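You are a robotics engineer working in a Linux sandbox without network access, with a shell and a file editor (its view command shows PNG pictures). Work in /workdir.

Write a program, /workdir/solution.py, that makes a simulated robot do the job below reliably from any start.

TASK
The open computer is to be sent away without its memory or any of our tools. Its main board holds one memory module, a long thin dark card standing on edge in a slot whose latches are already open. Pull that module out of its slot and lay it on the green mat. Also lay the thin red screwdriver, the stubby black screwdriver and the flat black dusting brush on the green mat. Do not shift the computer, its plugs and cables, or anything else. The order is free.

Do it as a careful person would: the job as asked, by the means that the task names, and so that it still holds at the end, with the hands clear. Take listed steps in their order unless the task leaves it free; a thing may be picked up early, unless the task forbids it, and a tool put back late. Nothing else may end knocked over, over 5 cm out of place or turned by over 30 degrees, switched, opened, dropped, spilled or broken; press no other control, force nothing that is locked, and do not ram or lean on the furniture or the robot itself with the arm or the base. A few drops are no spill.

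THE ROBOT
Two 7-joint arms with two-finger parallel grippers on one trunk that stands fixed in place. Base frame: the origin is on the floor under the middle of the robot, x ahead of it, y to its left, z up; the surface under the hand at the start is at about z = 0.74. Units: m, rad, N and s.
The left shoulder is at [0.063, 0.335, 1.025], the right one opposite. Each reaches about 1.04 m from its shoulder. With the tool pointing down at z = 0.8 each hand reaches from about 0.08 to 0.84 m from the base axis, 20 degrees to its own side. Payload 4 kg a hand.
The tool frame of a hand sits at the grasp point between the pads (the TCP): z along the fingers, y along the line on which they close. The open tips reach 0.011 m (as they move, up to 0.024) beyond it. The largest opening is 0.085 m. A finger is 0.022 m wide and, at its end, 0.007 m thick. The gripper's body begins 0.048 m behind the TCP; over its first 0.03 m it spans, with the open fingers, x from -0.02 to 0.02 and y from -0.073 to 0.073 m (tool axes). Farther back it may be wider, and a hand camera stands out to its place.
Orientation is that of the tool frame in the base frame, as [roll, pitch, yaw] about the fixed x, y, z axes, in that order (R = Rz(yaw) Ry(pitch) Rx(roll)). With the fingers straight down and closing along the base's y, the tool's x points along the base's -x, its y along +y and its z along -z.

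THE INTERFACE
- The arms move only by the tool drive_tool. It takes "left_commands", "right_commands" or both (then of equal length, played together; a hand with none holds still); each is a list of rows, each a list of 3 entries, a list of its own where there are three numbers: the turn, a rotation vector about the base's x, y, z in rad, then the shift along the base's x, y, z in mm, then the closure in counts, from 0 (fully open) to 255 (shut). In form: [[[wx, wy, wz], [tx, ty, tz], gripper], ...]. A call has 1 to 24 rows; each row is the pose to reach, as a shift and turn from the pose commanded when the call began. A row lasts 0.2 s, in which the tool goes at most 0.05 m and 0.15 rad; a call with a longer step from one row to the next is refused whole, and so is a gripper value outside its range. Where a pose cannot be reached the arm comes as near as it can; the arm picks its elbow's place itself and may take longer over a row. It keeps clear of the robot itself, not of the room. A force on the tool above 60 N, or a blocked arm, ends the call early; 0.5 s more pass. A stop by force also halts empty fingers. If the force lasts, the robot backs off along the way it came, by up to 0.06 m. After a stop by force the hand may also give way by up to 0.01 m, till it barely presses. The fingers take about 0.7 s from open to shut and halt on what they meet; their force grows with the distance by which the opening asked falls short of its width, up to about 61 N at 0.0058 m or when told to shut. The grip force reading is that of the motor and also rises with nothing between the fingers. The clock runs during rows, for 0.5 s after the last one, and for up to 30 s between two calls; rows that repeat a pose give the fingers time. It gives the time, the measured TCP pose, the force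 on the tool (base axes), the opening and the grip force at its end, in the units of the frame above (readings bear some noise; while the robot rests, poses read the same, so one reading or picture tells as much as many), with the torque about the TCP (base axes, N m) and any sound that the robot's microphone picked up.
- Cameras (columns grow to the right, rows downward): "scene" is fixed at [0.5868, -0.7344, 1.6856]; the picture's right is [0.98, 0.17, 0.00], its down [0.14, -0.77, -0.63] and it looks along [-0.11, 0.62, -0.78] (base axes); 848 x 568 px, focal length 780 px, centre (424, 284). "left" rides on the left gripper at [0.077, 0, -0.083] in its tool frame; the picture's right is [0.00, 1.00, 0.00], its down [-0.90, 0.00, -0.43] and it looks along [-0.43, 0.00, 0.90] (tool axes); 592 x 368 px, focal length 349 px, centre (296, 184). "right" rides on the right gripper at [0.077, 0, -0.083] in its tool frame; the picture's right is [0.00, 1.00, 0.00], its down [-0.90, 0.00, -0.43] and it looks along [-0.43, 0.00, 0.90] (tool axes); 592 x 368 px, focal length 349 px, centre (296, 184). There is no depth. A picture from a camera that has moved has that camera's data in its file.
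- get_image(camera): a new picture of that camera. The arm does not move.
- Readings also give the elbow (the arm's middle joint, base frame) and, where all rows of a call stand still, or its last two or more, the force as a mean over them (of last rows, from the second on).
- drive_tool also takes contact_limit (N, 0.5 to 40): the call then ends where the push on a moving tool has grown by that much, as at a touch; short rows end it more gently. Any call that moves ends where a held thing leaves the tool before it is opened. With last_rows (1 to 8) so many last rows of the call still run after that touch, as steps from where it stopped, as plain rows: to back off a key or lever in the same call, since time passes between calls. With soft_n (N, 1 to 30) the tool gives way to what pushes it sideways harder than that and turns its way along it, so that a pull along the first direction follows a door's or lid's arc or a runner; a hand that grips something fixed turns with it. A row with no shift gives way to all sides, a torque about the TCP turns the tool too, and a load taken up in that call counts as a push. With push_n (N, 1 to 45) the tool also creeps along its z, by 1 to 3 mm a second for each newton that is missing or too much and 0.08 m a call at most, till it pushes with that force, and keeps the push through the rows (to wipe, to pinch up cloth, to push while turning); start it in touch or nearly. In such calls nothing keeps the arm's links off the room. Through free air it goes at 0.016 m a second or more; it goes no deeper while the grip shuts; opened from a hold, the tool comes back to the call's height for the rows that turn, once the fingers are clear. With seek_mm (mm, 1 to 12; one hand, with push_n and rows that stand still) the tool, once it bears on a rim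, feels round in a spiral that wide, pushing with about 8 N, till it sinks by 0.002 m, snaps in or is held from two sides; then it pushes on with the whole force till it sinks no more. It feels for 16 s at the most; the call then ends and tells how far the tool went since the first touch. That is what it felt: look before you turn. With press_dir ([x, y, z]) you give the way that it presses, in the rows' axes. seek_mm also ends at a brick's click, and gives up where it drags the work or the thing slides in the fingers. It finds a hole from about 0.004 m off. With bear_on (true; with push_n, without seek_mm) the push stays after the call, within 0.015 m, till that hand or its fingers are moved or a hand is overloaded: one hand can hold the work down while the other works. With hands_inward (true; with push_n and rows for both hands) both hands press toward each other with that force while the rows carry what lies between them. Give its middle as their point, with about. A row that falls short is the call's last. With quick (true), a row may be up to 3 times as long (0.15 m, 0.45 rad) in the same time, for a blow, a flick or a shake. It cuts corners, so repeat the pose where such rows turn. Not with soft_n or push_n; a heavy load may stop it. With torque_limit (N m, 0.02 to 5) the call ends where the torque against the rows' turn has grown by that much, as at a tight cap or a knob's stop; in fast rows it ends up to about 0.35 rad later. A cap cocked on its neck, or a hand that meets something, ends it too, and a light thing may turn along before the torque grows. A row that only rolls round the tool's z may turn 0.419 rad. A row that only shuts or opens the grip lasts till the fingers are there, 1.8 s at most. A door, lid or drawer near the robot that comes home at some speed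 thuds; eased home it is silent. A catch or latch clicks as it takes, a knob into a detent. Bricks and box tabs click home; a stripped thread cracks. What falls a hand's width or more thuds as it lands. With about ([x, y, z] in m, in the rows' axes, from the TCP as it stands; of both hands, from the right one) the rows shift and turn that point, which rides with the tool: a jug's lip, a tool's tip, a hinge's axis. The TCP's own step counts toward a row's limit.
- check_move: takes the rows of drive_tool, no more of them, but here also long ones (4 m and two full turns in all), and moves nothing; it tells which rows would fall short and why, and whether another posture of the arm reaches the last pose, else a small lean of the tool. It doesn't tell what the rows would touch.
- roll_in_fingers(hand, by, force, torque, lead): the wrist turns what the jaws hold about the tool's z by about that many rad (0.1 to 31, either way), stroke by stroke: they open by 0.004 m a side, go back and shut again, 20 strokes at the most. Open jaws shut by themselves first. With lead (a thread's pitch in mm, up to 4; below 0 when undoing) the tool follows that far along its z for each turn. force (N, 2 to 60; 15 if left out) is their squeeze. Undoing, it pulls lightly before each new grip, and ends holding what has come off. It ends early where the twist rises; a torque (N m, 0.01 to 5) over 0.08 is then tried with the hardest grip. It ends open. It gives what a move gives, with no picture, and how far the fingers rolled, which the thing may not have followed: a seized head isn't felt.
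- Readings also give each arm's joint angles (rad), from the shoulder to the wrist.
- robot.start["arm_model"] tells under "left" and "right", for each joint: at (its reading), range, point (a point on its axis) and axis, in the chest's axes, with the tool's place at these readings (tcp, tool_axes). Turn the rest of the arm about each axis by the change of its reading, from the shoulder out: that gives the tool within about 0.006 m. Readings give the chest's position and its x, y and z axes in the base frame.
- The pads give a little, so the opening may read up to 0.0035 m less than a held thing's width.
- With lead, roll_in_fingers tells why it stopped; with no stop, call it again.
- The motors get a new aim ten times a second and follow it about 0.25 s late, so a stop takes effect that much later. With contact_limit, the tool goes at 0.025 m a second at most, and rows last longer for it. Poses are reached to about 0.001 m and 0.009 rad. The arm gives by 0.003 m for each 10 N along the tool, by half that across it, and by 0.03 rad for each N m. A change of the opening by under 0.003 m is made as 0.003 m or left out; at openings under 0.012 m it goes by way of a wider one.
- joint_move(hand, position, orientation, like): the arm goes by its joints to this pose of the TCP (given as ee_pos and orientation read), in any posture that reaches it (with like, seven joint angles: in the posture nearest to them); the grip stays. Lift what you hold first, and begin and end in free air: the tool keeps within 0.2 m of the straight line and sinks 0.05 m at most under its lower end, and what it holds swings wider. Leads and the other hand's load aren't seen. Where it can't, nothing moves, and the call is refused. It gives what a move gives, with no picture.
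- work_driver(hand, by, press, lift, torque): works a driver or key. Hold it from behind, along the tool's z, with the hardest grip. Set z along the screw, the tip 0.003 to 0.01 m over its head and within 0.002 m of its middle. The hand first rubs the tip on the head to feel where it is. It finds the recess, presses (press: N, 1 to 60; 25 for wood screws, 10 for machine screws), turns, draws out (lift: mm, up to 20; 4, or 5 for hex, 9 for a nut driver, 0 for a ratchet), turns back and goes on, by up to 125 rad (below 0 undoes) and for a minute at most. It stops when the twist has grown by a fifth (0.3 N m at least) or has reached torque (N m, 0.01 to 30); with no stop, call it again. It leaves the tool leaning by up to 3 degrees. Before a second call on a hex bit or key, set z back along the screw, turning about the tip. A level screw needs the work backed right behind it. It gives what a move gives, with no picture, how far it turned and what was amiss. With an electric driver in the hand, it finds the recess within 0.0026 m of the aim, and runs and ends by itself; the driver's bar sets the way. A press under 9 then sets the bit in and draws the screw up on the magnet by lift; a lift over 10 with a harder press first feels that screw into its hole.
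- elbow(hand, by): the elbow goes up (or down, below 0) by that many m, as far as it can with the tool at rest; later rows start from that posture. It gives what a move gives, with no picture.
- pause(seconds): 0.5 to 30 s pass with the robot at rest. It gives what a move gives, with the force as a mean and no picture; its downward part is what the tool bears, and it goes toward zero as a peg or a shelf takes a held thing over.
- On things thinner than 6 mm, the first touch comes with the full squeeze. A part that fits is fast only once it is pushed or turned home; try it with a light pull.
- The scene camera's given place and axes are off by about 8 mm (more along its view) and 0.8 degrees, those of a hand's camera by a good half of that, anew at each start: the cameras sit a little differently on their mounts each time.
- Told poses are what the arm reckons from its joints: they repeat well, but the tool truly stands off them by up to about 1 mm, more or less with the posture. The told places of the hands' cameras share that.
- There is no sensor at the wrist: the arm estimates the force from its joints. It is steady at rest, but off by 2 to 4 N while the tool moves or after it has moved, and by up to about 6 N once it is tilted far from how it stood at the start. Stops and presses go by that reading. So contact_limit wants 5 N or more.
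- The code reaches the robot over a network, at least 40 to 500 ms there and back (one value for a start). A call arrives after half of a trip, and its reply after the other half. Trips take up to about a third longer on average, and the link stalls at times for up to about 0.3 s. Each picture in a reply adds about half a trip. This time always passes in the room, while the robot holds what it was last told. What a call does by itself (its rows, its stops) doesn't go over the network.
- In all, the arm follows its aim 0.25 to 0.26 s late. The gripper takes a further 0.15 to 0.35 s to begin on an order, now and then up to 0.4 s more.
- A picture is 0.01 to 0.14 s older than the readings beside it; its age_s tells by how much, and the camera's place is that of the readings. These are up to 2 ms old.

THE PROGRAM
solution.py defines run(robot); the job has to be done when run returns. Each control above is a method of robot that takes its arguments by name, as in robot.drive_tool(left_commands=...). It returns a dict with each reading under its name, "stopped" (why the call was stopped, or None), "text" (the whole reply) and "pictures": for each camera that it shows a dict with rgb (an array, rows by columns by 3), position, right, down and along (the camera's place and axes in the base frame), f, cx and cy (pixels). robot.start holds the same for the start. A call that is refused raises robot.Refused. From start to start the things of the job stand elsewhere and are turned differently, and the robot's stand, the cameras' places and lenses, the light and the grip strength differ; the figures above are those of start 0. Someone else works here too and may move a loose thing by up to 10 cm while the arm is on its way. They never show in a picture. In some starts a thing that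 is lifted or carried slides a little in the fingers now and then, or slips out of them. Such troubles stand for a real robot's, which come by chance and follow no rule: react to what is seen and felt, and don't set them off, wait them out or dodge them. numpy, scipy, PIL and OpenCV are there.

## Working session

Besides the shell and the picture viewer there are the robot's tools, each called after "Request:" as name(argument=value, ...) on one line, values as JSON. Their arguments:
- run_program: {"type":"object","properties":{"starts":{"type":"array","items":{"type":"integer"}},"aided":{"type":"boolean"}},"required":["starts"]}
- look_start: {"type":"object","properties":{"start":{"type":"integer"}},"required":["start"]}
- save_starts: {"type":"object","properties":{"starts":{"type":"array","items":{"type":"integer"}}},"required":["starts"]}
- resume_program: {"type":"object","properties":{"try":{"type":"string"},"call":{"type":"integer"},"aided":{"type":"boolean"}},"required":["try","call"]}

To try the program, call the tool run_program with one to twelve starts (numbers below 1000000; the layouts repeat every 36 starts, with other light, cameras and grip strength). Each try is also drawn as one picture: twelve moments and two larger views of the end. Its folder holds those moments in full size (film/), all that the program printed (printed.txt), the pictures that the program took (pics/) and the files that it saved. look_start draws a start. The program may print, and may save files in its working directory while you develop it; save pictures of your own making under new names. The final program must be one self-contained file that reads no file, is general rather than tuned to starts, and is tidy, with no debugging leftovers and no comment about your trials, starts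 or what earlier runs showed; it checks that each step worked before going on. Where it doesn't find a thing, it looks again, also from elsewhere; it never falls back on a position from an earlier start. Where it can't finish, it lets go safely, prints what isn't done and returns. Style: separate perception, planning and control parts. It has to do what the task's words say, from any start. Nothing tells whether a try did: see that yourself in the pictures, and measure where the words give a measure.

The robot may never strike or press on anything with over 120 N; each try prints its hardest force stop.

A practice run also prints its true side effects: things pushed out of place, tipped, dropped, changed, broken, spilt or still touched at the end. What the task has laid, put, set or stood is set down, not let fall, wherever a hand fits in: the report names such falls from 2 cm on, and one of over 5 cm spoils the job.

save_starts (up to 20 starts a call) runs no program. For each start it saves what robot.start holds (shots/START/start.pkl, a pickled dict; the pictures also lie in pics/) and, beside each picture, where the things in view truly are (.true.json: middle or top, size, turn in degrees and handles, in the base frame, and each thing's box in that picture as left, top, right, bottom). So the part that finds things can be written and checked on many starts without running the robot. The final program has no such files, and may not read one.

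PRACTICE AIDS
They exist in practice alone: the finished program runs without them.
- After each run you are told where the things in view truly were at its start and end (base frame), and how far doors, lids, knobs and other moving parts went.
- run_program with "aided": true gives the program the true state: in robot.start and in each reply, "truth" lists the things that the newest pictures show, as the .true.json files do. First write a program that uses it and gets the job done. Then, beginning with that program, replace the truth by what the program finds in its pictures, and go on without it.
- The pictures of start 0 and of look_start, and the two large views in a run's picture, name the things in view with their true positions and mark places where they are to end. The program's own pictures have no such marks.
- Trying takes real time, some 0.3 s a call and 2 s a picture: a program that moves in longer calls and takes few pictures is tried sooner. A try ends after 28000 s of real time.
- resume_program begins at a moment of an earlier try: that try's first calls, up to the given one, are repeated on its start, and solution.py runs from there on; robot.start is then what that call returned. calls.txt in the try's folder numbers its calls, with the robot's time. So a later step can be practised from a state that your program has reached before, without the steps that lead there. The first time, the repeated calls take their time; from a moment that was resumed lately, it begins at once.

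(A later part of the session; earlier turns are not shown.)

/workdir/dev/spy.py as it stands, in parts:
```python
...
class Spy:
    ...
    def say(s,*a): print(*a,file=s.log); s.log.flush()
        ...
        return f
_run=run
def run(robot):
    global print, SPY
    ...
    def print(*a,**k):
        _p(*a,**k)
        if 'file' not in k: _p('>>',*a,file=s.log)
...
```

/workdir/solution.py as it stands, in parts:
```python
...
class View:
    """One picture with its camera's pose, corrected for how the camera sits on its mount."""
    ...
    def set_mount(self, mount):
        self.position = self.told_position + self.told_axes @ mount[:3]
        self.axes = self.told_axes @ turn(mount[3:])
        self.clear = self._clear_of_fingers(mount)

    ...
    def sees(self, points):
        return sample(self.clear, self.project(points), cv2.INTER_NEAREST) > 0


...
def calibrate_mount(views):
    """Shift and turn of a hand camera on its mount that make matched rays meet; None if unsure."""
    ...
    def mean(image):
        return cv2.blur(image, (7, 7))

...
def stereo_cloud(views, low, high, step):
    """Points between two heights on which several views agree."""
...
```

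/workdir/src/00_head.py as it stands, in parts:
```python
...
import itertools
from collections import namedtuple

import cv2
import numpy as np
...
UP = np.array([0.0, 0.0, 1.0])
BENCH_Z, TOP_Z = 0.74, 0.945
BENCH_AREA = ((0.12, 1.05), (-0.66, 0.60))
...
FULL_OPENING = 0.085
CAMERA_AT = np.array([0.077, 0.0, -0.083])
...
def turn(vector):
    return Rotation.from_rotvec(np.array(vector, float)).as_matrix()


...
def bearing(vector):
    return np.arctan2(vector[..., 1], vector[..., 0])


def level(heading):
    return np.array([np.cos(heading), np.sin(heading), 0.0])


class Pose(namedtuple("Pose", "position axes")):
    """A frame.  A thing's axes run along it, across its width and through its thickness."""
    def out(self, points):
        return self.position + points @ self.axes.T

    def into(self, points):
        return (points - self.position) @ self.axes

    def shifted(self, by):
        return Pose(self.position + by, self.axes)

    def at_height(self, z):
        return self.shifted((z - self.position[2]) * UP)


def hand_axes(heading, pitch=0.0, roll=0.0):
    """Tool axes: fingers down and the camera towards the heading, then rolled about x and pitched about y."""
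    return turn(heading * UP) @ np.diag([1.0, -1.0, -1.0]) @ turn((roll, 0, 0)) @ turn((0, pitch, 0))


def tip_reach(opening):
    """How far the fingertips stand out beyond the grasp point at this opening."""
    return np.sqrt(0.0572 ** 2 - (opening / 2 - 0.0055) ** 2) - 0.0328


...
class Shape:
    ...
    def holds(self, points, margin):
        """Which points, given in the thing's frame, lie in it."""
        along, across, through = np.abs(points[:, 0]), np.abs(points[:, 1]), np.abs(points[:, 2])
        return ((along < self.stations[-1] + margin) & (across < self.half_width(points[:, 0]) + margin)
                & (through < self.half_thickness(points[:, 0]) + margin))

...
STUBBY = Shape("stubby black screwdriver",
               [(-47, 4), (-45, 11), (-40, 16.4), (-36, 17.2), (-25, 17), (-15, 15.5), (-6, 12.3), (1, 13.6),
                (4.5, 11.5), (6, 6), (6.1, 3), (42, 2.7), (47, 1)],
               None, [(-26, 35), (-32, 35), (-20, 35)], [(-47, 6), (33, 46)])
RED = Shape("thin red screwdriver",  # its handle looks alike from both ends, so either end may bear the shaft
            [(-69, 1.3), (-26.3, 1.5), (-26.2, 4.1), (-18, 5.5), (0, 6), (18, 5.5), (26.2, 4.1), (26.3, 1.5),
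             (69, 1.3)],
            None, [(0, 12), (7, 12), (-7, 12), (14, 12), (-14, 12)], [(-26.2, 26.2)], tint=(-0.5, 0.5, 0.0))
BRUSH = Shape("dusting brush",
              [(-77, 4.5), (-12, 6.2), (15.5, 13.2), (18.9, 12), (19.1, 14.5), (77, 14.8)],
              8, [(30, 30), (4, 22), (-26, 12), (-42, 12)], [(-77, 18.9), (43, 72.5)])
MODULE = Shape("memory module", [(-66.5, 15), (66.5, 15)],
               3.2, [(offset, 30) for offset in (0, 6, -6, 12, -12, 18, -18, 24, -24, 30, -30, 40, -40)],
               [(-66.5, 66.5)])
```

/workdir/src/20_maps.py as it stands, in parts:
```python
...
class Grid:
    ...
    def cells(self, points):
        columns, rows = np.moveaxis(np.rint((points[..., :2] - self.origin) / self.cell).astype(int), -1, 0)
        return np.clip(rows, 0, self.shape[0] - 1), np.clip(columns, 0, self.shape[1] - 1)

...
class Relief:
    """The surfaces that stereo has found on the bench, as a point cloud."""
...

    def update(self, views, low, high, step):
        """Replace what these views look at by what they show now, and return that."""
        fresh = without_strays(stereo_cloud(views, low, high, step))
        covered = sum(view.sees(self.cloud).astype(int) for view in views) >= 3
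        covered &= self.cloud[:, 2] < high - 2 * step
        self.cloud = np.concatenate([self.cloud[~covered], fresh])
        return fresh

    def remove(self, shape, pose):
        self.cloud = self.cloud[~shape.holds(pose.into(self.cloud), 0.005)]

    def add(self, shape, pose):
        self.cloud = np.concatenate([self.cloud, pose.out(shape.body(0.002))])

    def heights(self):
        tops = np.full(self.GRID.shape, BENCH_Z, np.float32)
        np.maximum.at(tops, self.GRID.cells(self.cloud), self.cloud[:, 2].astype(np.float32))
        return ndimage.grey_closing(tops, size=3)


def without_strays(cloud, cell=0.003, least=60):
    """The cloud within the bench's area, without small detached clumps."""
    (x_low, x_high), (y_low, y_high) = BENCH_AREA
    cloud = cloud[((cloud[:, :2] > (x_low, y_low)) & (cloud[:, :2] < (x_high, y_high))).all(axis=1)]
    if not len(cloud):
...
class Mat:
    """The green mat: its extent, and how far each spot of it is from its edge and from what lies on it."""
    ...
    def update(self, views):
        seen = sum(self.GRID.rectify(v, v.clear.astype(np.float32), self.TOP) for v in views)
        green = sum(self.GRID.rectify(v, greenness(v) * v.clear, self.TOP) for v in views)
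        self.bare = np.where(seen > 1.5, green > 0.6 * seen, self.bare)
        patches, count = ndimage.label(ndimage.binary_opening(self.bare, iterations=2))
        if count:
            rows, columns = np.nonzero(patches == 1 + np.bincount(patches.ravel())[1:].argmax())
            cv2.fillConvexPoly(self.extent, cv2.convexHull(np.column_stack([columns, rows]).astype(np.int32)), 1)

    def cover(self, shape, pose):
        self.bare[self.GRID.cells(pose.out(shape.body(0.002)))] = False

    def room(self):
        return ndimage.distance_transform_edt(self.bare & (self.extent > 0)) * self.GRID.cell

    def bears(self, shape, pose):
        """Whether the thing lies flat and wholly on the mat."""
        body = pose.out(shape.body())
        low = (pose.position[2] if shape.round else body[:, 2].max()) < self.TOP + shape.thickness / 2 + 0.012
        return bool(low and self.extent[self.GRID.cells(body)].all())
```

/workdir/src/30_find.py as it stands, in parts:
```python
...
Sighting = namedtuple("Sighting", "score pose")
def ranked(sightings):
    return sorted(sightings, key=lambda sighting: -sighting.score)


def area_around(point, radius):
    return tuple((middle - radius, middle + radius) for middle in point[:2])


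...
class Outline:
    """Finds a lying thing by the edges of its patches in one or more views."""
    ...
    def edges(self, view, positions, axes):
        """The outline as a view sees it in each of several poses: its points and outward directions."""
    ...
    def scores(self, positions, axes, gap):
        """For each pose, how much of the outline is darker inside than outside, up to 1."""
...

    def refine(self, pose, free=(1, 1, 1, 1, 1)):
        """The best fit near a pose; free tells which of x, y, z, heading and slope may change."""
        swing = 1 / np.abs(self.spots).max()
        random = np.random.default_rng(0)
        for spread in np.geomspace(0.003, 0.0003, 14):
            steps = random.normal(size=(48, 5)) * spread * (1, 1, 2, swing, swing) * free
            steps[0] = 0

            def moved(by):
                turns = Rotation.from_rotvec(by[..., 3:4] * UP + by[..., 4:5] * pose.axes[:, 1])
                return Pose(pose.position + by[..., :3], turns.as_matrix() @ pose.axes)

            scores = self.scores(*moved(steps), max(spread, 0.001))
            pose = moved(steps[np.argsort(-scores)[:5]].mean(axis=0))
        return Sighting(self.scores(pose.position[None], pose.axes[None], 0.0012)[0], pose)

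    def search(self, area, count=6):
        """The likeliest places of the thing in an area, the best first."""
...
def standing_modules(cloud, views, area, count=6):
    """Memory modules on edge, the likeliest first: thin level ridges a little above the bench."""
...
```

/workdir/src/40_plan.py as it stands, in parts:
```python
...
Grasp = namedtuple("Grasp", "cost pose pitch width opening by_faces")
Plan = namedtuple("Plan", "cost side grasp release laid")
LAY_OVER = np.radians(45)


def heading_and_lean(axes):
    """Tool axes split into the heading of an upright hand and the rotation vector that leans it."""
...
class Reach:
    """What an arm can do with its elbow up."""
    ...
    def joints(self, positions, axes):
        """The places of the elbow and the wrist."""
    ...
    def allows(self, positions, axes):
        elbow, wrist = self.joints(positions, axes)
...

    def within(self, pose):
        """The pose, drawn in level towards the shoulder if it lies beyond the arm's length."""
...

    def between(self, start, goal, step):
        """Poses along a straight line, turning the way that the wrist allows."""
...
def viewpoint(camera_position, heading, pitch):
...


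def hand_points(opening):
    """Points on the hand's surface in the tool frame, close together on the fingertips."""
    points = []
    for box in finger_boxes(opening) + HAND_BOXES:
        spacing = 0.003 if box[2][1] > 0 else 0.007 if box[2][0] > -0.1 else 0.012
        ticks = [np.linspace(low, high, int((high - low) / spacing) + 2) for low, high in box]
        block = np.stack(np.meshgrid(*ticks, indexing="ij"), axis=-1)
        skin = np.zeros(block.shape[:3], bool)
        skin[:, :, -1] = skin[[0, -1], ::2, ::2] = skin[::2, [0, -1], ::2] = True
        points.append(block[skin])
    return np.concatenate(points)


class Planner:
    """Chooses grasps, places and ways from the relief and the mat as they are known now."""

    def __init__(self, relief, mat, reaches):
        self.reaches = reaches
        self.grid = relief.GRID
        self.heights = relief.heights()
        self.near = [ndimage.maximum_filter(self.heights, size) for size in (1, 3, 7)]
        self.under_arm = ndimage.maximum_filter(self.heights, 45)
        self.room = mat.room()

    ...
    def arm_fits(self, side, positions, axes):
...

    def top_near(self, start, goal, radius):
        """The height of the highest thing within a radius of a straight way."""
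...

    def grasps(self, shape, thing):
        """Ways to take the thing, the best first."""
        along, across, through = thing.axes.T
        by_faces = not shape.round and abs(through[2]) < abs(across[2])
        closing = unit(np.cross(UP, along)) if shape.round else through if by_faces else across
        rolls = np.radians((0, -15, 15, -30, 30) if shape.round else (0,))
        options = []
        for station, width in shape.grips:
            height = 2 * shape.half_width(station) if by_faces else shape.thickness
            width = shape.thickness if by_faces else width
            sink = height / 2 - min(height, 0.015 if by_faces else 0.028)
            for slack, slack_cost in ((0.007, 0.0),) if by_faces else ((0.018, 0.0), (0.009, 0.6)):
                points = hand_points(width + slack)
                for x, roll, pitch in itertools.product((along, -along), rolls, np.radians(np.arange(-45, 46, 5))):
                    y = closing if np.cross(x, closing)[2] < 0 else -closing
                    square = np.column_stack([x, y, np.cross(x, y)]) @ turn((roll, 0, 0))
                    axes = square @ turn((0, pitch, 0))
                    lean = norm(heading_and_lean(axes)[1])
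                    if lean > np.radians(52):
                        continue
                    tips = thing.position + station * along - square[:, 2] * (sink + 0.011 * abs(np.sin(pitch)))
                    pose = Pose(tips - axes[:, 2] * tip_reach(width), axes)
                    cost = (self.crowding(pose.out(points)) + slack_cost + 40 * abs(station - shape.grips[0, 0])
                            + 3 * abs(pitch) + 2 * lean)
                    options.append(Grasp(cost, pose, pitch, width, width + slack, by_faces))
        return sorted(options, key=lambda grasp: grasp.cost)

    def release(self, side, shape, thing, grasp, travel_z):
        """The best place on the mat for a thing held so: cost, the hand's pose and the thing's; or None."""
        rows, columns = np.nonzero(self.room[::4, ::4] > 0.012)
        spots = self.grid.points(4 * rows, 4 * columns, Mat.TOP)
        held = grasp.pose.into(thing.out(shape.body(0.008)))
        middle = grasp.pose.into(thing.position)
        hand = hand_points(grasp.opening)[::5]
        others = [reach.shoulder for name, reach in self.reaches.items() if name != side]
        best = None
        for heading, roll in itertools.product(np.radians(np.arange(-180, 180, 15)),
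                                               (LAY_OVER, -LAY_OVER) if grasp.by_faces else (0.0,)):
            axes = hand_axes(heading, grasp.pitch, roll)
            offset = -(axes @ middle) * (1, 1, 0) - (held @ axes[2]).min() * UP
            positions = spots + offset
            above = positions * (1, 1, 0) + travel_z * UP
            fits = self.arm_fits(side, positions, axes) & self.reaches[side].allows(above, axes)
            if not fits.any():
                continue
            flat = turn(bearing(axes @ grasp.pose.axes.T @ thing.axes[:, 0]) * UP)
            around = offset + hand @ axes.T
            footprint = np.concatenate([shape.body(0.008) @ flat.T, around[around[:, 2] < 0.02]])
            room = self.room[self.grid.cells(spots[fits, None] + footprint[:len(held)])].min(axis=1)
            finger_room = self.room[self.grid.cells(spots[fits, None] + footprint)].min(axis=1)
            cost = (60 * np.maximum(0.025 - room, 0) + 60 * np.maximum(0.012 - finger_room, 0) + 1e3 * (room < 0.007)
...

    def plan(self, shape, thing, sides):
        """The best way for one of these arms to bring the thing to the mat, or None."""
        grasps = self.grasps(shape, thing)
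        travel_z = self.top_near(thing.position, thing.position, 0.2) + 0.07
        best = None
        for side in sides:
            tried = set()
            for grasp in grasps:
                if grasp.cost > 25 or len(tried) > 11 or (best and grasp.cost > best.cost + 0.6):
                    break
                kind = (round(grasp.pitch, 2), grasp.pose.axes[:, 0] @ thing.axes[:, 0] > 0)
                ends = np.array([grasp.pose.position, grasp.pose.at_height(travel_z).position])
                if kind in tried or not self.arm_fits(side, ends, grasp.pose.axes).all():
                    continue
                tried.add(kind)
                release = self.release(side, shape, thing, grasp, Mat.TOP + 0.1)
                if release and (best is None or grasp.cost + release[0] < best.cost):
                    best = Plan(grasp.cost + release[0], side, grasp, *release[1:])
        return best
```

```bash
cd /workdir && python - <<'EOF'
s=open('src/30_find.py').read()
s=s.replace('''        return Sighting(self.scores(pose.position[None], pose.axes[None], 0.0012)[0], pose)
''','''        return Sighting(self.score(pose), pose)

    def confirms(self, pose):
        """Whether the thing lies in this pose, going by the part of it that the first view can see."""
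        fit = self.refine(pose, free=(1, 1, 0, 1, 0))
        visible = self.views[0].sees(self.edges(self.views[0], pose.position[None], pose.axes[None])[0]).mean()
        shift = pose.into(fit.pose.position)
        return visible < 0.2 or (fit.score > 0.35 * visible and abs(shift[0]) < 0.008 and abs(shift[1]) < 0.004)
''').replace('''    def refine(self''','''    def score(self, pose):
        return self.scores(pose.position[None], pose.axes[None], 0.0012)[0]

    def refine(self''')
s+='''class Bench:
    """All that the cameras have found out: the relief, the mat and where the things were last seen."""
    SURE, WORTH_A_LOOK = 0.5, 0.3

    def __init__(self):
        self.relief, self.mat = Relief(), Mat()
        self.first_views = []
        self.first_seen, self.last_seen = {}, {}

    def note(self, shape, pose):
        self.first_seen.setdefault(shape, pose)
        self.last_seen[shape] = pose

    def find(self, shape, views, area, least):
        """Poses in which the views show the thing with at least this score, the likeliest first."""
        found = standing_modules(self.relief.cloud, views, area) if shape is MODULE else []
        if shape is not MODULE or shape in self.first_seen:
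            found += [one for one in Outline(shape, views).search(area) if not self.is_other(shape, one)]
        return [one.pose for one in ranked(found) if one.score > least]

    def is_other(self, shape, sighting):
        """Whether a sighting is another of the things, or a look-alike that has lain there all along."""
        score, pose = sighting
        body = pose.out(shape.body())
        if any(other.holds(place.into(body), 0.004).mean() > 0.4
               for other, place in self.last_seen.items() if other is not shape):
            return True
        elsewhere = norm(pose.position - self.first_seen.get(shape, pose).position) > 0.02
        return elsewhere and Outline(shape, self.first_views).score(pose) > 0.65 * score


'''
open('src/30_find.py','w').write(s)

s=open('src/20_maps.py').read()
s=s.replace('''    def update(self, views, low, high, step):
        """Replace what these views look at by what they show now, and return that."""
        fresh = without_strays(stereo_cloud(views, low, high, step))
        covered = sum(view.sees(self.cloud).astype(int) for view in views) >= 3
        covered &= self.cloud[:, 2] < high - 2 * step
        self.cloud = np.concatenate([self.cloud[~covered], fresh])
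        return fresh
''','''    def update(self, views, step):
        """Replace what these views look at by what they show now."""
        fresh = without_strays(stereo_cloud(views, BENCH_Z - 3 * step, TOP_Z + 2 * step, step))
        covered = sum(view.sees(self.cloud).astype(int) for view in views) >= 3
        self.cloud = np.concatenate([self.cloud[~covered], fresh])
''').replace('''    def add(self, shape, pose):
        self.cloud = np.concatenate([self.cloud, pose.out(shape.body(0.002))])

''','').replace("self.bare = np.where(seen > 1.5, green > 0.6 * seen, self.bare)","self.bare = np.where(seen > 1.5, green > np.minimum(0.6 * seen, 4.5), self.bare)")
open('src/20_maps.py','w').write(s)

s=open('src/40_plan.py').read()
s=s.replace('''def hand_points''','''def survey_poses(outward):
    """Hand poses that overlook one half of the bench, turned in many ways so that they calibrate the camera."""
    spots = [(0.36, 0.30, 1.27, -80, 15), (0.46, 0.34, 1.26, -40, 25), (0.58, 0.30, 1.24, 0, 20),
             (0.62, 0.18, 1.22, 0, 30), (0.55, 0.08, 1.27, -20, 20), (0.42, 0.04, 1.28, -10, 10),
             (0.35, 0.08, 1.26, -60, 20), (0.36, 0.16, 1.22, 70, 25), (0.50, 0.20, 1.15, 40, 10)]
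    return [viewpoint(np.array([x, outward * y, z]), outward * np.radians(heading), np.radians(pitch))
            for x, y, z, heading, pitch in spots]


def inspection_poses(reach, target, distance, swing):
    """Four hand poses for stereo of a target, as squarely above it as the arm manages."""
    heading = bearing(target - reach.shoulder)
    height = max(distance, HOVER_Z + 0.095 - target[2])
    square = 0.12 * height * np.array([(-1, -1, 0), (1, -1, 0), (1, 1, 0), (-1, 1, 0)])
    for back in sorted(np.arange(-0.3, 0.5, 0.02), key=abs):
        middle = target + height * UP - back * level(heading)
        for pitch in np.radians((20, 28)) + np.arctan2(back, height):
            poses = [viewpoint(middle + corner, heading + swing, pitch) for corner in square]
            if middle[0] < FARTHEST_VIEW and all(reach.allows(*pose) for pose in poses):
                return poses
    return []


def hand_points''').replace('''LAY_OVER = np.radians(45)
''','''LAY_OVER = np.radians(45)
HOVER_Z = TOP_Z + 0.045
FARTHEST_VIEW = 0.72
''').replace('''def __init__(self, relief, mat, reaches):
        self.reaches = reaches
        self.grid = relief.GRID
        self.heights = relief.heights()''','''def __init__(self, bench, reaches):
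        self.reaches = reaches
        self.grid = bench.relief.GRID
        self.heights = bench.relief.heights()''').replace("self.room = mat.room()","self.room = bench.mat.room()")
s=s.replace('"cost side grasp release laid"','"cost side grasp release laid carry_z"')
s=s.replace('''    def grasps(self, shape, thing):
        """Ways to take the thing, the best first."""''','''    def grasps(self, shape, thing, failed):
        """Ways to take the thing, the best first; those like a failed one count as worse."""''')
s=s.replace("in ((0.007, 0.0),) if by_faces else ((0.018, 0.0), (0.009, 0.6)):","in zip((0.007, 0.012) if by_faces else (0.018, 0.009), (0.0, 0.6)):")
s=s.replace('''                    options.append(Grasp(''','''                    cost += sum(1.5 for old in failed if old.opening == width + slack
                                and norm(old.pose.position - pose.position) < 0.01)
                    options.append(Grasp(''')
s=s[:s.index('    def plan(self')]+'''    def plan(self, shape, thing, handicaps, failed):
        """The best way to bring the thing to the mat, or None; handicaps names the arms and their extra costs."""
        grasps = self.grasps(shape, thing, failed)
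        best = None
        for side, handicap in handicaps.items():
            tried = set()
            for grasp in grasps:
                if grasp.cost > 25 or len(tried) > 11 or (best and grasp.cost + handicap > best.cost + 0.6):
                    break
                kind = (round(grasp.pitch, 2), grasp.pose.axes[:, 0] @ thing.axes[:, 0] > 0)
                ends = np.array([grasp.pose.position, grasp.pose.at_height(HOVER_Z - 0.01).position])
                if kind in tried or not self.arm_fits(side, ends, grasp.pose.axes).all():
                    continue
                tried.add(kind)
                release = self.release(side, shape, thing, grasp)
                if release and (best is None or grasp.cost + handicap + release[0] < best.cost):
                    carry_z = self.top_near(grasp.pose.position, release[1].position, 0.13) + 0.085
                    best = Plan(grasp.cost + handicap + release[0], side, grasp, *release[1:], carry_z)
        return best


'''
s=s.replace("def release(self, side, shape, thing, grasp, travel_z):","def release(self, side, shape, thing, grasp):").replace('''            above = positions * (1, 1, 0) + travel_z * UP
            fits = self.arm_fits(side, positions, axes) & self.reaches[side].allows(above, axes)''','''            fits = self.arm_fits(side, positions, axes) & self.reaches[side].allows(positions + 0.08 * UP, axes)''')
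open('src/40_plan.py','w').write(s)
EOF
cat > src/50_arm.py <<'EOF'
# ======================================================================
# Control: one arm
# ======================================================================

class Setback(Exception):
    """A step has not worked out."""


class Arm:
    """Moves one arm, works its gripper and takes its camera's pictures."""

    def __init__(self, robot, side):
        self.robot, self.side = robot, side
        self.reading = robot.start
        self.aim = self.pose
        self.closure = self.counts(self.opening)
        self.mount = np.zeros(6)
        shoulder = np.array(robot.start["arm_model"][side]["point"][1]) + robot.start["chest position"]
        self.reach = Reach(shoulder)
        self.outward = np.sign(shoulder[1])
        self.rest = Pose(np.array([0.33, 0.55 * self.outward, 1.12]), hand_axes(0.6 * self.outward))

    def read(self, name):
        return np.array(self.reading[f"{self.side}_{name}"], float)

    @property
    def pose(self):
        return Pose(self.read("ee_pos"), Rotation.from_euler("xyz", self.read("orientation")).as_matrix())

    @property
    def opening(self):
        return float(self.read("opening"))

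    @property
    def holding(self):
        return self.closure == self.counts(0) and self.opening > 0.0008

    @staticmethod
    def counts(opening):
        return int(np.clip(round(255 * (1 - opening / FULL_OPENING)), 0, 255))

    def drive(self, poses, **options):
        """Play poses as rows; returns why the robot stopped short, or None."""
        for first in range(0, len(poses), 24):
            part = poses[first:first + 24]
            rows = [[Rotation.from_matrix(pose.axes @ self.aim.axes.T).as_rotvec().tolist(),
                     (1000 * (pose.position - self.aim.position)).tolist(), self.closure] for pose in part]
            self.reading = self.robot.drive_tool(**{f"{self.side}_commands": rows}, **options)
            self.aim = part[-1]
            load = norm(self.read("ft_force"))
            if self.reading["stopped"] or norm(self.pose.position - self.aim.position) > 0.008 + 0.0003 * load:
                self.aim = self.pose
                return self.reading["stopped"] or "the arm fell short"
            if load < 7:
                drift = Rotation.from_matrix(self.pose.axes @ self.aim.axes.T).as_rotvec()
                self.aim = Pose(0.6 * self.aim.position + 0.4 * self.pose.position, turn(0.4 * drift) @ self.aim.axes)
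        return None

    def way(self, goals, step):
        goals = [self.reach.within(goal) for goal in goals]
        return [pose for start, goal in zip([self.aim] + goals, goals) for pose in self.reach.between(start, goal, step)]

    def move(self, *goals, step=0.04):
        stopped = self.drive(self.way(goals, step))
        if stopped:
            raise Setback(stopped)

    def travel(self, goal):
        """Go to a pose in free air, rising above everything on the bench first."""
        self.move(*([self.aim.at_height(HOVER_Z)] if self.aim.position[2] < HOVER_Z - 0.015 else []), goal)

    def touch(self, goal):
        """Go slowly towards a pose; True if something was met on the way."""
        return self.drive(self.way([goal], 0.004), contact_limit=6) is not None

    def set_opening(self, opening):
        if self.counts(opening) != self.closure:
            self.closure = self.counts(opening)
            self.drive([self.aim] * 2)

    def raise_elbow(self):
        sag = self.reach.joints(*self.pose)[0][2] - self.read("elbow")[2]
        if sag > 0.02:
            with suppress(self.robot.Refused):
                self.reading = self.robot.elbow(hand=self.side, by=float(sag))

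    def unfold(self):
        """Go to the resting pose by the joints, into the plain posture with the elbow up."""
        position, axes = self.rest
        swing, twist = bearing(position - self.reach.shoulder), self.reach.twist(position, axes)
        like = [float(-self.outward * swing), 0.1, 0.0, 1.5, 0.0, 1.5, float(-self.outward * twist)]
        try:
            self.reading = self.robot.joint_move(hand=self.side, position=position.tolist(), like=like,
                                                 orientation=Rotation.from_matrix(axes).as_euler("xyz").tolist())
            self.aim = self.pose
        except self.robot.Refused:
            self.travel(self.rest)

    def look(self):
        return View(self.robot.get_image(camera=self.side)["pictures"][self.side], self.opening, self.mount)

    def look_from(self, poses):
        views = []
        for pose in poses:
            self.travel(pose)
            self.set_opening(FULL_OPENING)
            views.append(self.look())
        return views


EOF
cat > src/60_job.py <<'EOF'
# ======================================================================
# Control: picking up and laying down
# ======================================================================

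def take(arm, shape, thing, grasp, wary):
    """Go down round the thing and grip it; when wary, see on the way that it still lies there."""
    def check():
        if wary and not grasp.by_faces and not Outline(shape, [arm.look()]).confirms(thing):
            raise Setback("it is no longer seen where it was")

    arm.travel(grasp.pose.at_height(HOVER_Z))
    arm.set_opening(grasp.opening)
    arm.raise_elbow()
    arm.move(grasp.pose.shifted(0.045 * UP))
    check()
    to_the_ground = 0.0 if shape.round or grasp.by_faces else 0.005
    if arm.touch(grasp.pose.shifted(-to_the_ground * UP)):
        arm.move(arm.aim.shifted((0.0005 + tip_reach(grasp.width) - tip_reach(grasp.opening)) * UP))
    if arm.pose.position[2] > grasp.pose.position[2] + 0.006:
        raise Setback("the hand met something on its way down")
    check()
    arm.set_opening(0)
    if not arm.holding or abs(arm.opening - grasp.width) > 0.005:
        found = arm.opening
        arm.set_opening(grasp.opening)
        raise Setback(f"the fingers shut to {1000 * found:.0f} mm")


def carry(arm, plan):
    """Draw the thing straight up, slowly at first, and bring it over its place."""
    def move(goal, step):
        arm.move(goal, step=step)
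        if not arm.holding:
            raise Setback("it has slipped out of the fingers")

    move(arm.aim.shifted(0.03 * UP), 0.003)
    move(arm.aim.at_height(plan.carry_z), 0.02)
    move(plan.release.at_height(plan.carry_z), 0.025)
    arm.raise_elbow()
    move(plan.release.shifted(0.04 * UP), 0.025)


def set_down(arm, floor, grasp):
    """Lower the hand towards a pose till the thing rests, let go and draw back."""
    arm.touch(floor)
    if not arm.holding:
        raise Setback("it has slipped out of the fingers")
    arm.set_opening(arm.opening + (0.009 if grasp.by_faces else grasp.opening - grasp.width))
    closing = arm.aim.axes[:, 1]
    if grasp.by_faces and abs(closing[2]) > 0.3:
        from_under_it = -np.sign(closing[2]) * level(bearing(closing))
        arm.move(arm.aim.shifted(0.025 * from_under_it + 0.002 * UP), step=0.003)
    arm.move(arm.aim.shifted(0.04 * UP), step=0.01)


# ======================================================================
# Control: the job
# ======================================================================

class Job:
    """Works through the things with one arm at a time, while the other rests at the side."""
    THINGS = (BRUSH, STUBBY, RED, MODULE)
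    ROUNDS, ATTEMPTS = 3, 5
    CLOSE, FAR = 0.21, 0.38

    def __init__(self, robot):
        self.arms = {side: Arm(robot, side) for side in ("left", "right")}
        self.setbacks = (Setback, robot.Refused)
        self.arm = None
        self.bench = Bench()
        self.done = set()

    def use(self, arm):
        if self.arm not in (None, arm):
            self.arm.travel(self.arm.rest)
        self.arm = arm
        return arm

    def survey(self):
        """Look over the whole bench with each hand; this also calibrates their cameras."""
        everything = []
        for arm in self.arms.values():
            views = self.use(arm).look_from(survey_poses(arm.outward))
            if not arm.mount.any():
                mount = calibrate_mount(views)
                if mount is None:
                    raise Setback(f"the {arm.side} camera shows too little to be calibrated")
                arm.mount = mount
                for view in views:
                    view.set_mount(mount)
            self.bench.relief.update(views, 0.004)
            everything += views
        self.bench.mat.update(everything)
        self.bench.first_views = self.bench.first_views or everything
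        return everything

    def inspect(self, target, distance, swing=0.0):
        """Stereo views of a target; the other arm takes them only if it gets a clearly better look."""
        def aside(arm):
            cameras = [pose.out(CAMERA_AT)[:2] for pose in poses[arm]]
            return norm(np.mean(cameras, axis=0) - target[:2]) + 0.05 * (arm is not self.arm) if cameras else np.inf

        poses = {arm: inspection_poses(arm.reach, target, distance, swing) for arm in self.arms.values()}
        arm = min(poses, key=aside)
        views = self.use(arm).look_from(poses[arm])
        if views:
            self.bench.relief.update(views, 0.012 * distance)
            if self.bench.mat.lies_under(target) and self.bench.mat.lies_under(views[0].position):
                self.bench.mat.update(views)
        return views

    def look_for(self, shape, spot, distance, least, swing=0.0):
        views = self.inspect(spot, distance, swing)
        return self.bench.find(shape, views, area_around(spot, 0.8 * distance), least) if views else []

    def leads(self, shape, hint):
        """Spots where the thing may lie; looks farther afield as they run out."""
        def anywhere(views):
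            return self.bench.find(shape, views, BENCH_AREA, Bench.WORTH_A_LOOK)

        if hint is None:
            yield from (pose.position for pose in anywhere(self.bench.first_views or self.survey())[:3])
        else:
            yield hint
            yield from (pose.position for pose in self.look_for(shape, hint, self.FAR, Bench.WORTH_A_LOOK, 1.2)[:2])
        yield from (pose.position for pose in anywhere(self.survey())[:4])

    def locate(self, shape, hint):
        """The thing's pose from a close look centred on it, or None if it is nowhere to be seen."""
        for spot in self.leads(shape, hint):
            found = self.look_for(shape, spot, self.CLOSE, Bench.SURE)
            if found and norm((found[0].position - spot)[:2]) > 0.04:
                found = self.look_for(shape, found[0].position, self.CLOSE, Bench.SURE)
            if found:
                self.bench.note(shape, found[0])
                return found[0]
        return None

    def fetch(self, shape):
        """Bring one thing to the mat; True once it has been seen lying there."""
        hint = self.bench.last_seen[shape].position if shape in self.bench.last_seen else None
        failed, tried_at, changed_hands = [], None, False
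        for attempt in itertools.count():
            thing = self.locate(shape, hint)
            if thing is None:
                raise Setback("it is nowhere to be seen")
            if self.bench.mat.bears(shape, thing):
                self.bench.mat.cover(shape, thing)
                return
            if attempt > self.ATTEMPTS:
                raise Setback("several attempts have failed")
            hint = thing.position
            self.bench.relief.remove(shape, thing)
            planner = Planner(self.bench, {side: arm.reach for side, arm in self.arms.items()})
            handicaps = {side: (arm is not self.arm) * (20 if changed_hands else 0.5) for side, arm in self.arms.items()}
            plan = planner.plan(shape, thing, handicaps, failed)
            if plan is None:
                raise Setback("no hand can bring it to a free place on the mat")
            changed_hands = plan.side != self.arm.side
            arm = self.use(self.arms[plan.side])
            if changed_hands:
                continue
            try:
                take(arm, shape, thing, plan.grasp, tried_at is None or norm(tried_at - hint) > 0.003)
                carry(arm, plan)
                set_down(arm, plan.release.shifted(-0.01 * UP), plan.grasp)
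                hint = plan.laid.position
            except self.setbacks as setback:
                print(f"{shape.name}: {setback}")
                failed.append(plan.grasp)
                tried_at = hint
                if arm.holding:
                    set_down(arm, arm.aim.at_height(BENCH_Z), plan.grasp)
                hint = self.bench.relief.ground(arm.pose.out(plan.grasp.pose.into(thing.position)))

    def review(self):
        """Look at the mat once more and take back what no longer lies as it was laid."""
        places = {shape: self.bench.last_seen[shape] for shape in self.done}
        views = self.inspect(np.mean([pose.position for pose in places.values()], axis=0), self.FAR)
        self.done = {shape for shape, pose in places.items()
                     if views and Outline(shape, views).refine(pose).score > Bench.SURE}

    def work(self):
        for arm in self.arms.values():
            arm.unfold()
        for round_number in range(self.ROUNDS):
            for shape in (shape for shape in self.THINGS if shape not in self.done):
                try:
                    self.fetch(shape)
                    self.done.add(shape)
                except self.setbacks as setback:
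                    print(f"{shape.name}: {setback}")
            if self.done and round_number == 0:
                self.review()
        self.use(None)


def run(robot):
    job = Job(robot)
    try:
        job.work()
    except job.setbacks as setback:
        print(f"Stopped: {setback}")
    for shape in job.THINGS:
        print(f"The {shape.name} lies on the mat." if shape in job.done else
              f"NOT DONE: the {shape.name} has not been seen on the mat.")
EOF
python - <<'EOF'
s=open('/workdir/src/20_maps.py').read()
s=s.replace('''        return ndimage.grey_closing(tops, size=3)
''','''        return ndimage.grey_closing(tops, size=3)

    def ground(self, point):
        """The spot of the relief under a point."""
        near = self.cloud[norm(self.cloud[:, :2] - point[:2], axis=1) < 0.03, 2]
        return np.append(point[:2], np.median(near) if len(near) else BENCH_Z)
''').replace('''    def bears(self''','''    def lies_under(self, points):
        return bool(self.extent[self.GRID.cells(points)].all())

    def bears(self''').replace("return bool(low and self.extent[self.GRID.cells(body)].all())","return low and self.lies_under(body)")
open('/workdir/src/20_maps.py','w').write(s)
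s=open('/workdir/src/00_head.py').read()
s=s.replace("from collections import namedtuple\n","from collections import namedtuple\nfrom contextlib import suppress\n")
open('/workdir/src/00_head.py','w').write(s)
s=open('/workdir/dev/spy.py').read()
s=s.replace("_run=run\n",'''def _fmt(p): return f"{p.position.round(4).tolist()} yaw {np.degrees(bearing(p.axes[:,0])):.0f} sl {np.degrees(np.arcsin(p.axes[2,0])):.0f}"
def _wrap(owner,name,before=None,after=None):
    f=getattr(owner,name) if owner else globals()[name]
    def g(*a,**k):
        if before: before(*a,**k)
        r=f(*a,**k)
        if after: after(r,*a,**k)
        return r
    setattr(owner,name,g) if owner else globals().__setitem__(name,g)
def _tag(t): SPY.tag=t; SPY.say('--',t)
_wrap(Job,'survey',lambda j:_tag('resurvey' if j.bench.first_views else 'survey'),lambda r,j:SPY.say('mounts',[(1000*a.mount).round(1).tolist() for a in j.arms.values()]))
_wrap(Job,'fetch',lambda j,s:SPY.say('=====',s.name))
_wrap(Job,'review',lambda j:_tag('review'),lambda r,j:SPY.say('reviewed',len(j.done)))
_wrap(Job,'look_for',lambda j,s,p,d,*a:_tag(('close ' if d<0.3 else 'far ')+s.name))
_wrap(Outline,'search',None,lambda r,o,*a:SPY.say('search',' | '.join(f'{x.score:.2f} {_fmt(x.pose)}' for x in r[:3])))
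_wrap(Outline,'confirms',None,lambda r,o,p:SPY.say('confirms',r,round(o.score(p),2)))
_wrap(None,'standing_modules',None,lambda r,*a:SPY.say('standing',' | '.join(f'{x.score:.2f} {_fmt(x.pose)}' for x in r[:3])))
_wrap(Bench,'note',lambda b,s,p:SPY.say('located',s.name,_fmt(p)))
_wrap(Planner,'plan',None,lambda p,pl,s,t,*a:SPY.say('plan',p and (p.side,round(float(p.cost),2),round(float(p.grasp.cost),2),'pitch',round(np.degrees(p.grasp.pitch)),t.into(p.grasp.pose.position).round(3).tolist(),round(float(p.grasp.opening),3),_fmt(p.laid),round(p.carry_z,3))))
_wrap(None,'take',lambda a,s,*x:_tag('pick '+s.name))
_wrap(None,'carry',lambda *x:SPY.say('-- carry'))
_wrap(None,'set_down',lambda *x:SPY.say('-- set down'))
_run=run
''')
open('/workdir/dev/spy.py','w').write(s)
EOF
cd /workdir; cat src/*.py dev/spy.py > solution.py; python -c "import solution"
```

```text
(no output)
```

Request:
run_program(starts=[13,14], aided=true)

```text
start 13: the program ran to its end; ended at 510 s after 191 calls; force stops 0; side effects: none; picture: runs/006_start13/film.png
truly, at the start (base frame, m): four gigabyte memory module middle [0.511, -0.264, 0.773], turned 0.0 degrees; green antistatic mat top [0.71, 0.17, 0.742], turned 0.0 degrees; small red screwdriver middle [0.445, -0.258, 0.807], turned 0.0 degrees; dusting brush middle [0.68, -0.307, 0.907], turned 71.0 degrees; stubby screwdriver middle [0.411, -0.148, 0.911], turned -10.0 degrees; yellow disk power wires middle [0.557, -0.358, 0.821]; wrapped sata cable middle [0.554, -0.374, 0.816]; red disk power wires middle [0.56, -0.358, 0.816]; cooler fan middle [0.445, -0.275, 0.794], turned to -0.0 degrees (shut 0.0, open 360.0); data plug at the disk middle [0.571, -0.409, 0.826], turned -176.0 degrees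; grey and black power wires middle [0.544, -0.256, 0.807]; red power wires middle [0.544, -0.263, 0.806]; yellow and red power wires middle [0.544, -0.249, 0.808]; red and black power wires middle [0.545, -0.27, 0.804]; yellow and orange power wires middle [0.545, -0.242, 0.81]; red and black power wires middle [0.545, -0.276, 0.803]
truly, at the end (base frame, m): four gigabyte memory module middle [0.659, 0.164, 0.744], turned 90.0 degrees; green antistatic mat top [0.71, 0.17, 0.742], turned 0.0 degrees; small red screwdriver middle [0.734, 0.241, 0.747], turned 45.0 degrees; dusting brush middle [0.712, 0.109, 0.746], turned -150.0 degrees; stubby screwdriver middle [0.625, 0.245, 0.758], turned 32.0 degrees; wrist strap clip middle [0.332, -0.385, 0.86], turned -179.0 degrees; coiled wrist strap cord middle [0.384, -0.481, 0.756]; old coin cell middle [0.45, -0.386, 0.759], turned 0.0 degrees; wrapped sata cable middle [0.554, -0.374, 0.816]; lower rear twist pin of the cooler middle [0.408, -0.312, 0.785], turned to 0.0 degrees (shut 0.0, open 90.0); yellow disk power wires middle [0.557, -0.358, 0.821]; disk power plug middle [0.57, -0.408, 0.803], turned 179.0 degrees; lower front twist pin of the cooler middle [0.482, -0.312, 0.785], turned to 0.0 degrees (shut 0.0, open 90.0); cooler fan middle [0.445, -0.275, 0.794], turned to -3.4 degrees (shut 0.0, open 360.0); lower latch of the inner memory slot middle [0.501, -0.341, 0.768], turned to 28.0 degrees (shut 0.0, open 28.0); lower latch of the outer memory slot middle [0.511, -0.341, 0.768], turned to 28.0 degrees (shut 0.0, open 28.0)
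truly, parts that move: cooler fan turns from 0 (shut) to 360 (open) degrees: -0 at the start, -3.4 to 2.1 on the way, -3.4 at the end; lower rear twist pin of the cooler turns from 0 (shut) to 90 (open) degrees: 0 at the start, 0 to 0 on the way, 0 at the end; lower front twist pin of the cooler turns from 0 (shut) to 90 (open) degrees: 0 at the start, 0 to 0 on the way, 0 at the end; lower latch of the inner memory slot turns from 0 (shut) to 28 (open) degrees: 28 at the start, 28 to 28 on the way, 28 at the end; power supply fan turns from 0 (shut) to 360 (open) degrees: 0 at the start, 0 to 0 on the way, -0 at the end; power supply rocker switch turns from -11 (shut) to 11 (open) degrees: -11 at the start, -11 to -11 on the way, -11 at the end; upper rear twist pin of the cooler turns from 0 (shut) to 90 (open) degrees: 0 at the start, 0 to 0 on the way, 0 at the end; upper front twist pin of the cooler turns from 0 (shut) to 90 (open) degrees: -0 at the start, -0 to -0 on the way, -0 at the end
The dusting brush lies on the mat.
The stubby black screwdriver lies on the mat.
The thin red screwdriver lies on the mat.
The memory module lies on the mat.

start 14: the program ran to its end; ended at 533 s after 199 calls; force stops 0; side effects: none; picture: runs/006_start14/film.png
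truly, at the start (base frame, m): four gigabyte memory module middle [0.461, -0.164, 0.773], turned 0.0 degrees; green antistatic mat top [0.66, 0.27, 0.742], turned 0.0 degrees; small red screwdriver middle [0.395, -0.158, 0.807], turned 0.0 degrees; dusting brush middle [0.629, -0.151, 0.907], turned -116.0 degrees; stubby screwdriver middle [0.346, -0.023, 0.911], turned 134.0 degrees; wrist strap clip middle [0.282, -0.285, 0.86], turned -180.0 degrees; power supply fan middle [0.375, -0.052, 0.822], turned to -0.0 degrees (shut 0.0, open 360.0); power supply rocker switch middle [0.297, -0.024, 0.806], turned to -11.0 degrees (shut -11.0, open 11.0); cooler fan middle [0.395, -0.175, 0.794], turned to -0.0 degrees (shut 0.0, open 360.0); upper rear twist pin of the cooler middle [0.358, -0.138, 0.785], turned to 0.0 degrees (shut 0.0, open 90.0); lower rear twist pin of the cooler middle [0.358, -0.212, 0.785], turned to 0.0 degrees (shut 0.0, open 90.0); fan lead middle [0.436, -0.158, 0.793]; yellow and orange power wires middle [0.495, -0.142, 0.81]; yellow and red power wires middle [0.494, -0.149, 0.808]; grey and black power wires middle [0.494, -0.156, 0.807]; yellow and black power wires middle [0.495, -0.145, 0.808]
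truly, at the end (base frame, m): four gigabyte memory module middle [0.768, 0.256, 0.744], turned 61.0 degrees; green antistatic mat top [0.66, 0.27, 0.742], turned 0.0 degrees; small red screwdriver middle [0.695, 0.346, 0.747], turned 60.0 degrees; dusting brush middle [0.632, 0.213, 0.746], turned -120.0 degrees; stubby screwdriver middle [0.574, 0.348, 0.758], turned -179.0 degrees; coiled wrist strap cord middle [0.334, -0.381, 0.756]; buckle and stud of the wrist strap middle [0.428, -0.396, 0.751], turned 0.0 degrees; antistatic wrist band middle [0.465, -0.396, 0.751], its own corners [[0.435, -0.399, 0.741], [0.435, -0.393, 0.741], [0.435, -0.393, 0.761], [0.435, -0.399, 0.761]], 20% lying open; data plug at the disk middle [0.521, -0.309, 0.826], turned -176.0 degrees; wrapped sata cable middle [0.504, -0.274, 0.816]
truly, parts that move: power supply fan turns from 0 (shut) to 360 (open) degrees: -0 at the start, -0 to -0 on the way, 0 at the end; power supply rocker switch turns from -11 (shut) to 11 (open) degrees: -11 at the start, -11 to -11 on the way, -11 at the end; cooler fan turns from 0 (shut) to 360 (open) degrees: -0 at the start, -0 to 0.6 on the way, 0.6 at the end; upper rear twist pin of the cooler turns from 0 (shut) to 90 (open) degrees: 0 at the start, 0 to 0 on the way, 0 at the end; lower rear twist pin of the cooler turns from 0 (shut) to 90 (open) degrees: 0 at the start, 0 to 0 on the way, 0 at the end; computer power button slides from 0 (shut) to 2 (open) mm: -0 at the start, -0 to -0 on the way, -0 at the end; upper latch of the inner memory slot turns from 0 (shut) to 28 (open) degrees: 28 at the start, 28 to 28 on the way, 28 at the end; upper latch of the outer memory slot turns from 0 (shut) to 28 (open) degrees: 28 at the start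, 28 to 28 on the way, 28 at the end
dusting brush: the hand met something on its way down
The dusting brush lies on the mat.
The stubby black screwdriver lies on the mat.
The thin red screwdriver lies on the mat.
The memory module lies on the mat.
```

```bash
cd /workdir && cat > dev/lg <<'EOF'
#!/bin/bash
# brief log
grep -v "^  pic\|^  [0-9]" /workdir/runs/$1/log.txt | cut -c1-${2:-170}
EOF
cat > dev/ll <<'EOF'
#!/bin/bash
grep -v "^  pic" /workdir/runs/$1/log.txt | sed 's/ q \[[^]]*\]//' | cut -c1-${2:-170}
EOF
chmod +x dev/lg dev/ll; dev/lg 006_start14 130 | grep -v "TRUTH\|^--"; dev/ll 006_start14 | grep -B8 "met something"
```

```text
===== dusting brush
mounts [[0.3, -0.2, 8.5, 6.2, -4.1, -1.5], [6.3, -3.5, 6.1, -7.3, 8.6, -4.3]]
search 0.81 [0.6288, -0.1515, 0.9068] yaw -116 sl -1 | 0.47 [0.5658, 0.4084, 0.7506] yaw -177 sl -3 | 0.45 [0.5983, 0.4082, 0.75] 
search 0.79 [0.6289, -0.1513, 0.9068] yaw -116 sl -2 | 0.34 [0.6511, -0.0978, 0.9083] yaw 73 sl -0 | 0.32 [0.607, -0.2097, 0.9071]
located dusting brush [0.6289, -0.1513, 0.9068] yaw -116 sl -2
plan ('right', 2.29, 1.82, 'pitch', 15, [0.036, 0.0, 0.022], 0.048, '[0.624, 0.228, 0.746] yaw -105 sl 0', 1.005)
confirms True 0.71
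>> dusting brush: the hand met something on its way down
search 0.76 [0.6365, -0.1892, 0.9069] yaw -116 sl -1 | 0.34 [0.6527, -0.1582, 0.9029] yaw -115 sl -1 | 0.33 [0.5577, -0.1313, 0.85
located dusting brush [0.6365, -0.1892, 0.9069] yaw -116 sl -1
plan ('right', 2.08, 1.18, 'pitch', 10, [0.034, 0.0, 0.021], 0.048, '[0.632, 0.212, 0.746] yaw -120 sl 0', 1.003)
confirms True 0.63
confirms True 0.5
search 0.81 [0.6312, 0.2123, 0.7459] yaw -120 sl -1 | 0.39 [0.551, 0.1435, 0.7406] yaw 90 sl -0 | 0.32 [0.5564, 0.1961, 0.749] yaw
located dusting brush [0.6312, 0.2123, 0.7459] yaw -120 sl -1
===== stubby black screwdriver
search 0.68 [0.3458, -0.0223, 0.91] yaw 134 sl -3 | 0.46 [0.3776, -0.048, 0.9091] yaw -34 sl -2 | 0.40 [0.6235, -0.1626, 0.9126] y
search 0.74 [0.3458, -0.0229, 0.9091] yaw 134 sl -5 | 0.50 [0.3776, -0.0476, 0.9104] yaw -31 sl -2 | 0.39 [0.3546, -0.0802, 0.8947
located stubby black screwdriver [0.3458, -0.0229, 0.9091] yaw 134 sl -5
plan ('left', 0.16, 0.27, 'pitch', 0, [-0.026, -0.0, 0.012], 0.053, '[0.576, 0.348, 0.7592] yaw 180 sl 0', 1.003)
search 0.75 [0.3463, -0.023, 0.9083] yaw 134 sl -7 | 0.53 [0.3778, -0.0486, 0.911] yaw -33 sl -2 | 0.40 [0.3554, -0.0795, 0.8983] 
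located stubby black screwdriver [0.3463, -0.023, 0.9083] yaw 134 sl -7
plan ('left', -0.28, 0.33, 'pitch', 0, [-0.026, -0.0, 0.012], 0.053, '[0.576, 0.348, 0.7592] yaw 180 sl 0', 1.033)
confirms True 0.59
confirms True 0.36
search 0.74 [0.5738, 0.3484, 0.7564] yaw 180 sl -6 | 0.48 [0.5519, 0.1696, 0.7449] yaw -85 sl 6 | 0.46 [0.6139, 0.3538, 0.7576] ya
located stubby black screwdriver [0.5738, 0.3484, 0.7564] yaw 180 sl -6
===== thin red screwdriver
search 0.70 [0.3945, -0.1791, 0.8085] yaw 90 sl 0 | 0.48 [0.6668, 0.1431, 0.7437] yaw -170 sl 0 | 0.40 [0.6842, 0.1458, 0.7445] ya
search 0.71 [0.3948, -0.1796, 0.8085] yaw -90 sl -2 | 0.44 [0.4948, -0.1487, 0.8185] yaw -58 sl -3 | 0.40 [0.4952, -0.1769, 0.8177
located thin red screwdriver [0.3948, -0.1796, 0.8085] yaw -90 sl -2
plan ('left', 0.25, 0.76, 'pitch', 0, [-0.014, -0.0, 0.018], 0.03, '[0.712, 0.332, 0.748] yaw -30 sl 0', 1.033)
confirms True 0.65
confirms True 0.75
search 0.75 [0.7138, 0.335, 0.748] yaw -30 sl -6 | 0.44 [0.6573, 0.2564, 0.747] yaw 60 sl 3 | 0.24 [0.5686, 0.3525, 0.7573] yaw -1
located thin red screwdriver [0.7138, 0.335, 0.748] yaw -30 sl -6
===== memory module
standing 0.72 [0.4605, -0.163, 0.7728] yaw 90 sl 0 | 0.72 [0.4605, -0.163, 0.7728] yaw 90 sl 0 | 0.72 [0.4605, -0.163, 0.7728] yaw
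standing 0.68 [0.4604, -0.156, 0.7737] yaw 90 sl 0 | 0.10 [0.4017, -0.2596, 0.7509] yaw -9 sl 0 | 0.07 [0.5126, -0.1225, 0.7827] y
located memory module [0.4604, -0.156, 0.7737] yaw 90 sl 0
plan ('left', 3.4, 3.38, 'pitch', -5, [0.038, 0.025, 0.0], 0.01, '[0.76, 0.252, 0.7436] yaw 150 sl 0', 1.033)
standing 0.00 [0.645, 0.42, 0.776] yaw 0 sl 0 | 0.00 [0.645, 0.42, 0.776] yaw 0 sl 0 | 0.00 [0.645, 0.42, 0.776] yaw 0 sl 0
search 0.61 [0.7674, 0.2538, 0.7398] yaw -31 sl -1 | 0.37 [0.7544, 0.4021, 0.746] yaw -0 sl -1 | 0.35 [0.6478, 0.2569, 0.7436] yaw
located memory module [0.7674, 0.2538, 0.7398] yaw -31 sl -1
reviewed 4
>> The dusting brush lies on the mat.
>> The stubby black screwdriver lies on the mat.
>> The thin red screwdriver lies on the mat.
>> The memory module lies on the mat.
cpu 186.11300772200002
-- pick dusting brush
  146.2 drive r [0.6122, -0.1838, 0.9908] F [-0.2, 1.4, 0.0] op 0.0851 0.1   
  148.1 drive r [0.6128, -0.1839, 0.9903] F [-0.1, 1.3, -0.5] op 0.0484 0.1   
  150.4 elbow r [0.6126, -0.1837, 0.9902] F [-0.4, 1.0, 0.1] op 0.0484 0.0 {'by': 0.04248968831797617}  
  151.5 drive r [0.6127, -0.184, 0.9728] F [-0.3, 0.8, 0.1] op 0.0484 0.0   
confirms True 0.71
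  155.5 drive r [0.6132, -0.1846, 0.9344] F [0.0, 1.1, 0.5] op 0.0484 0.2 {'contact_limit': 6} stopped in row 13 (right hand): the force on the tool changed by as mu 
  156.5 drive r [0.6129, -0.1845, 0.937] F [-0.3, 1.2, -0.1] op 0.0484 0.0   
>> dusting brush: the hand met something on its way down
```

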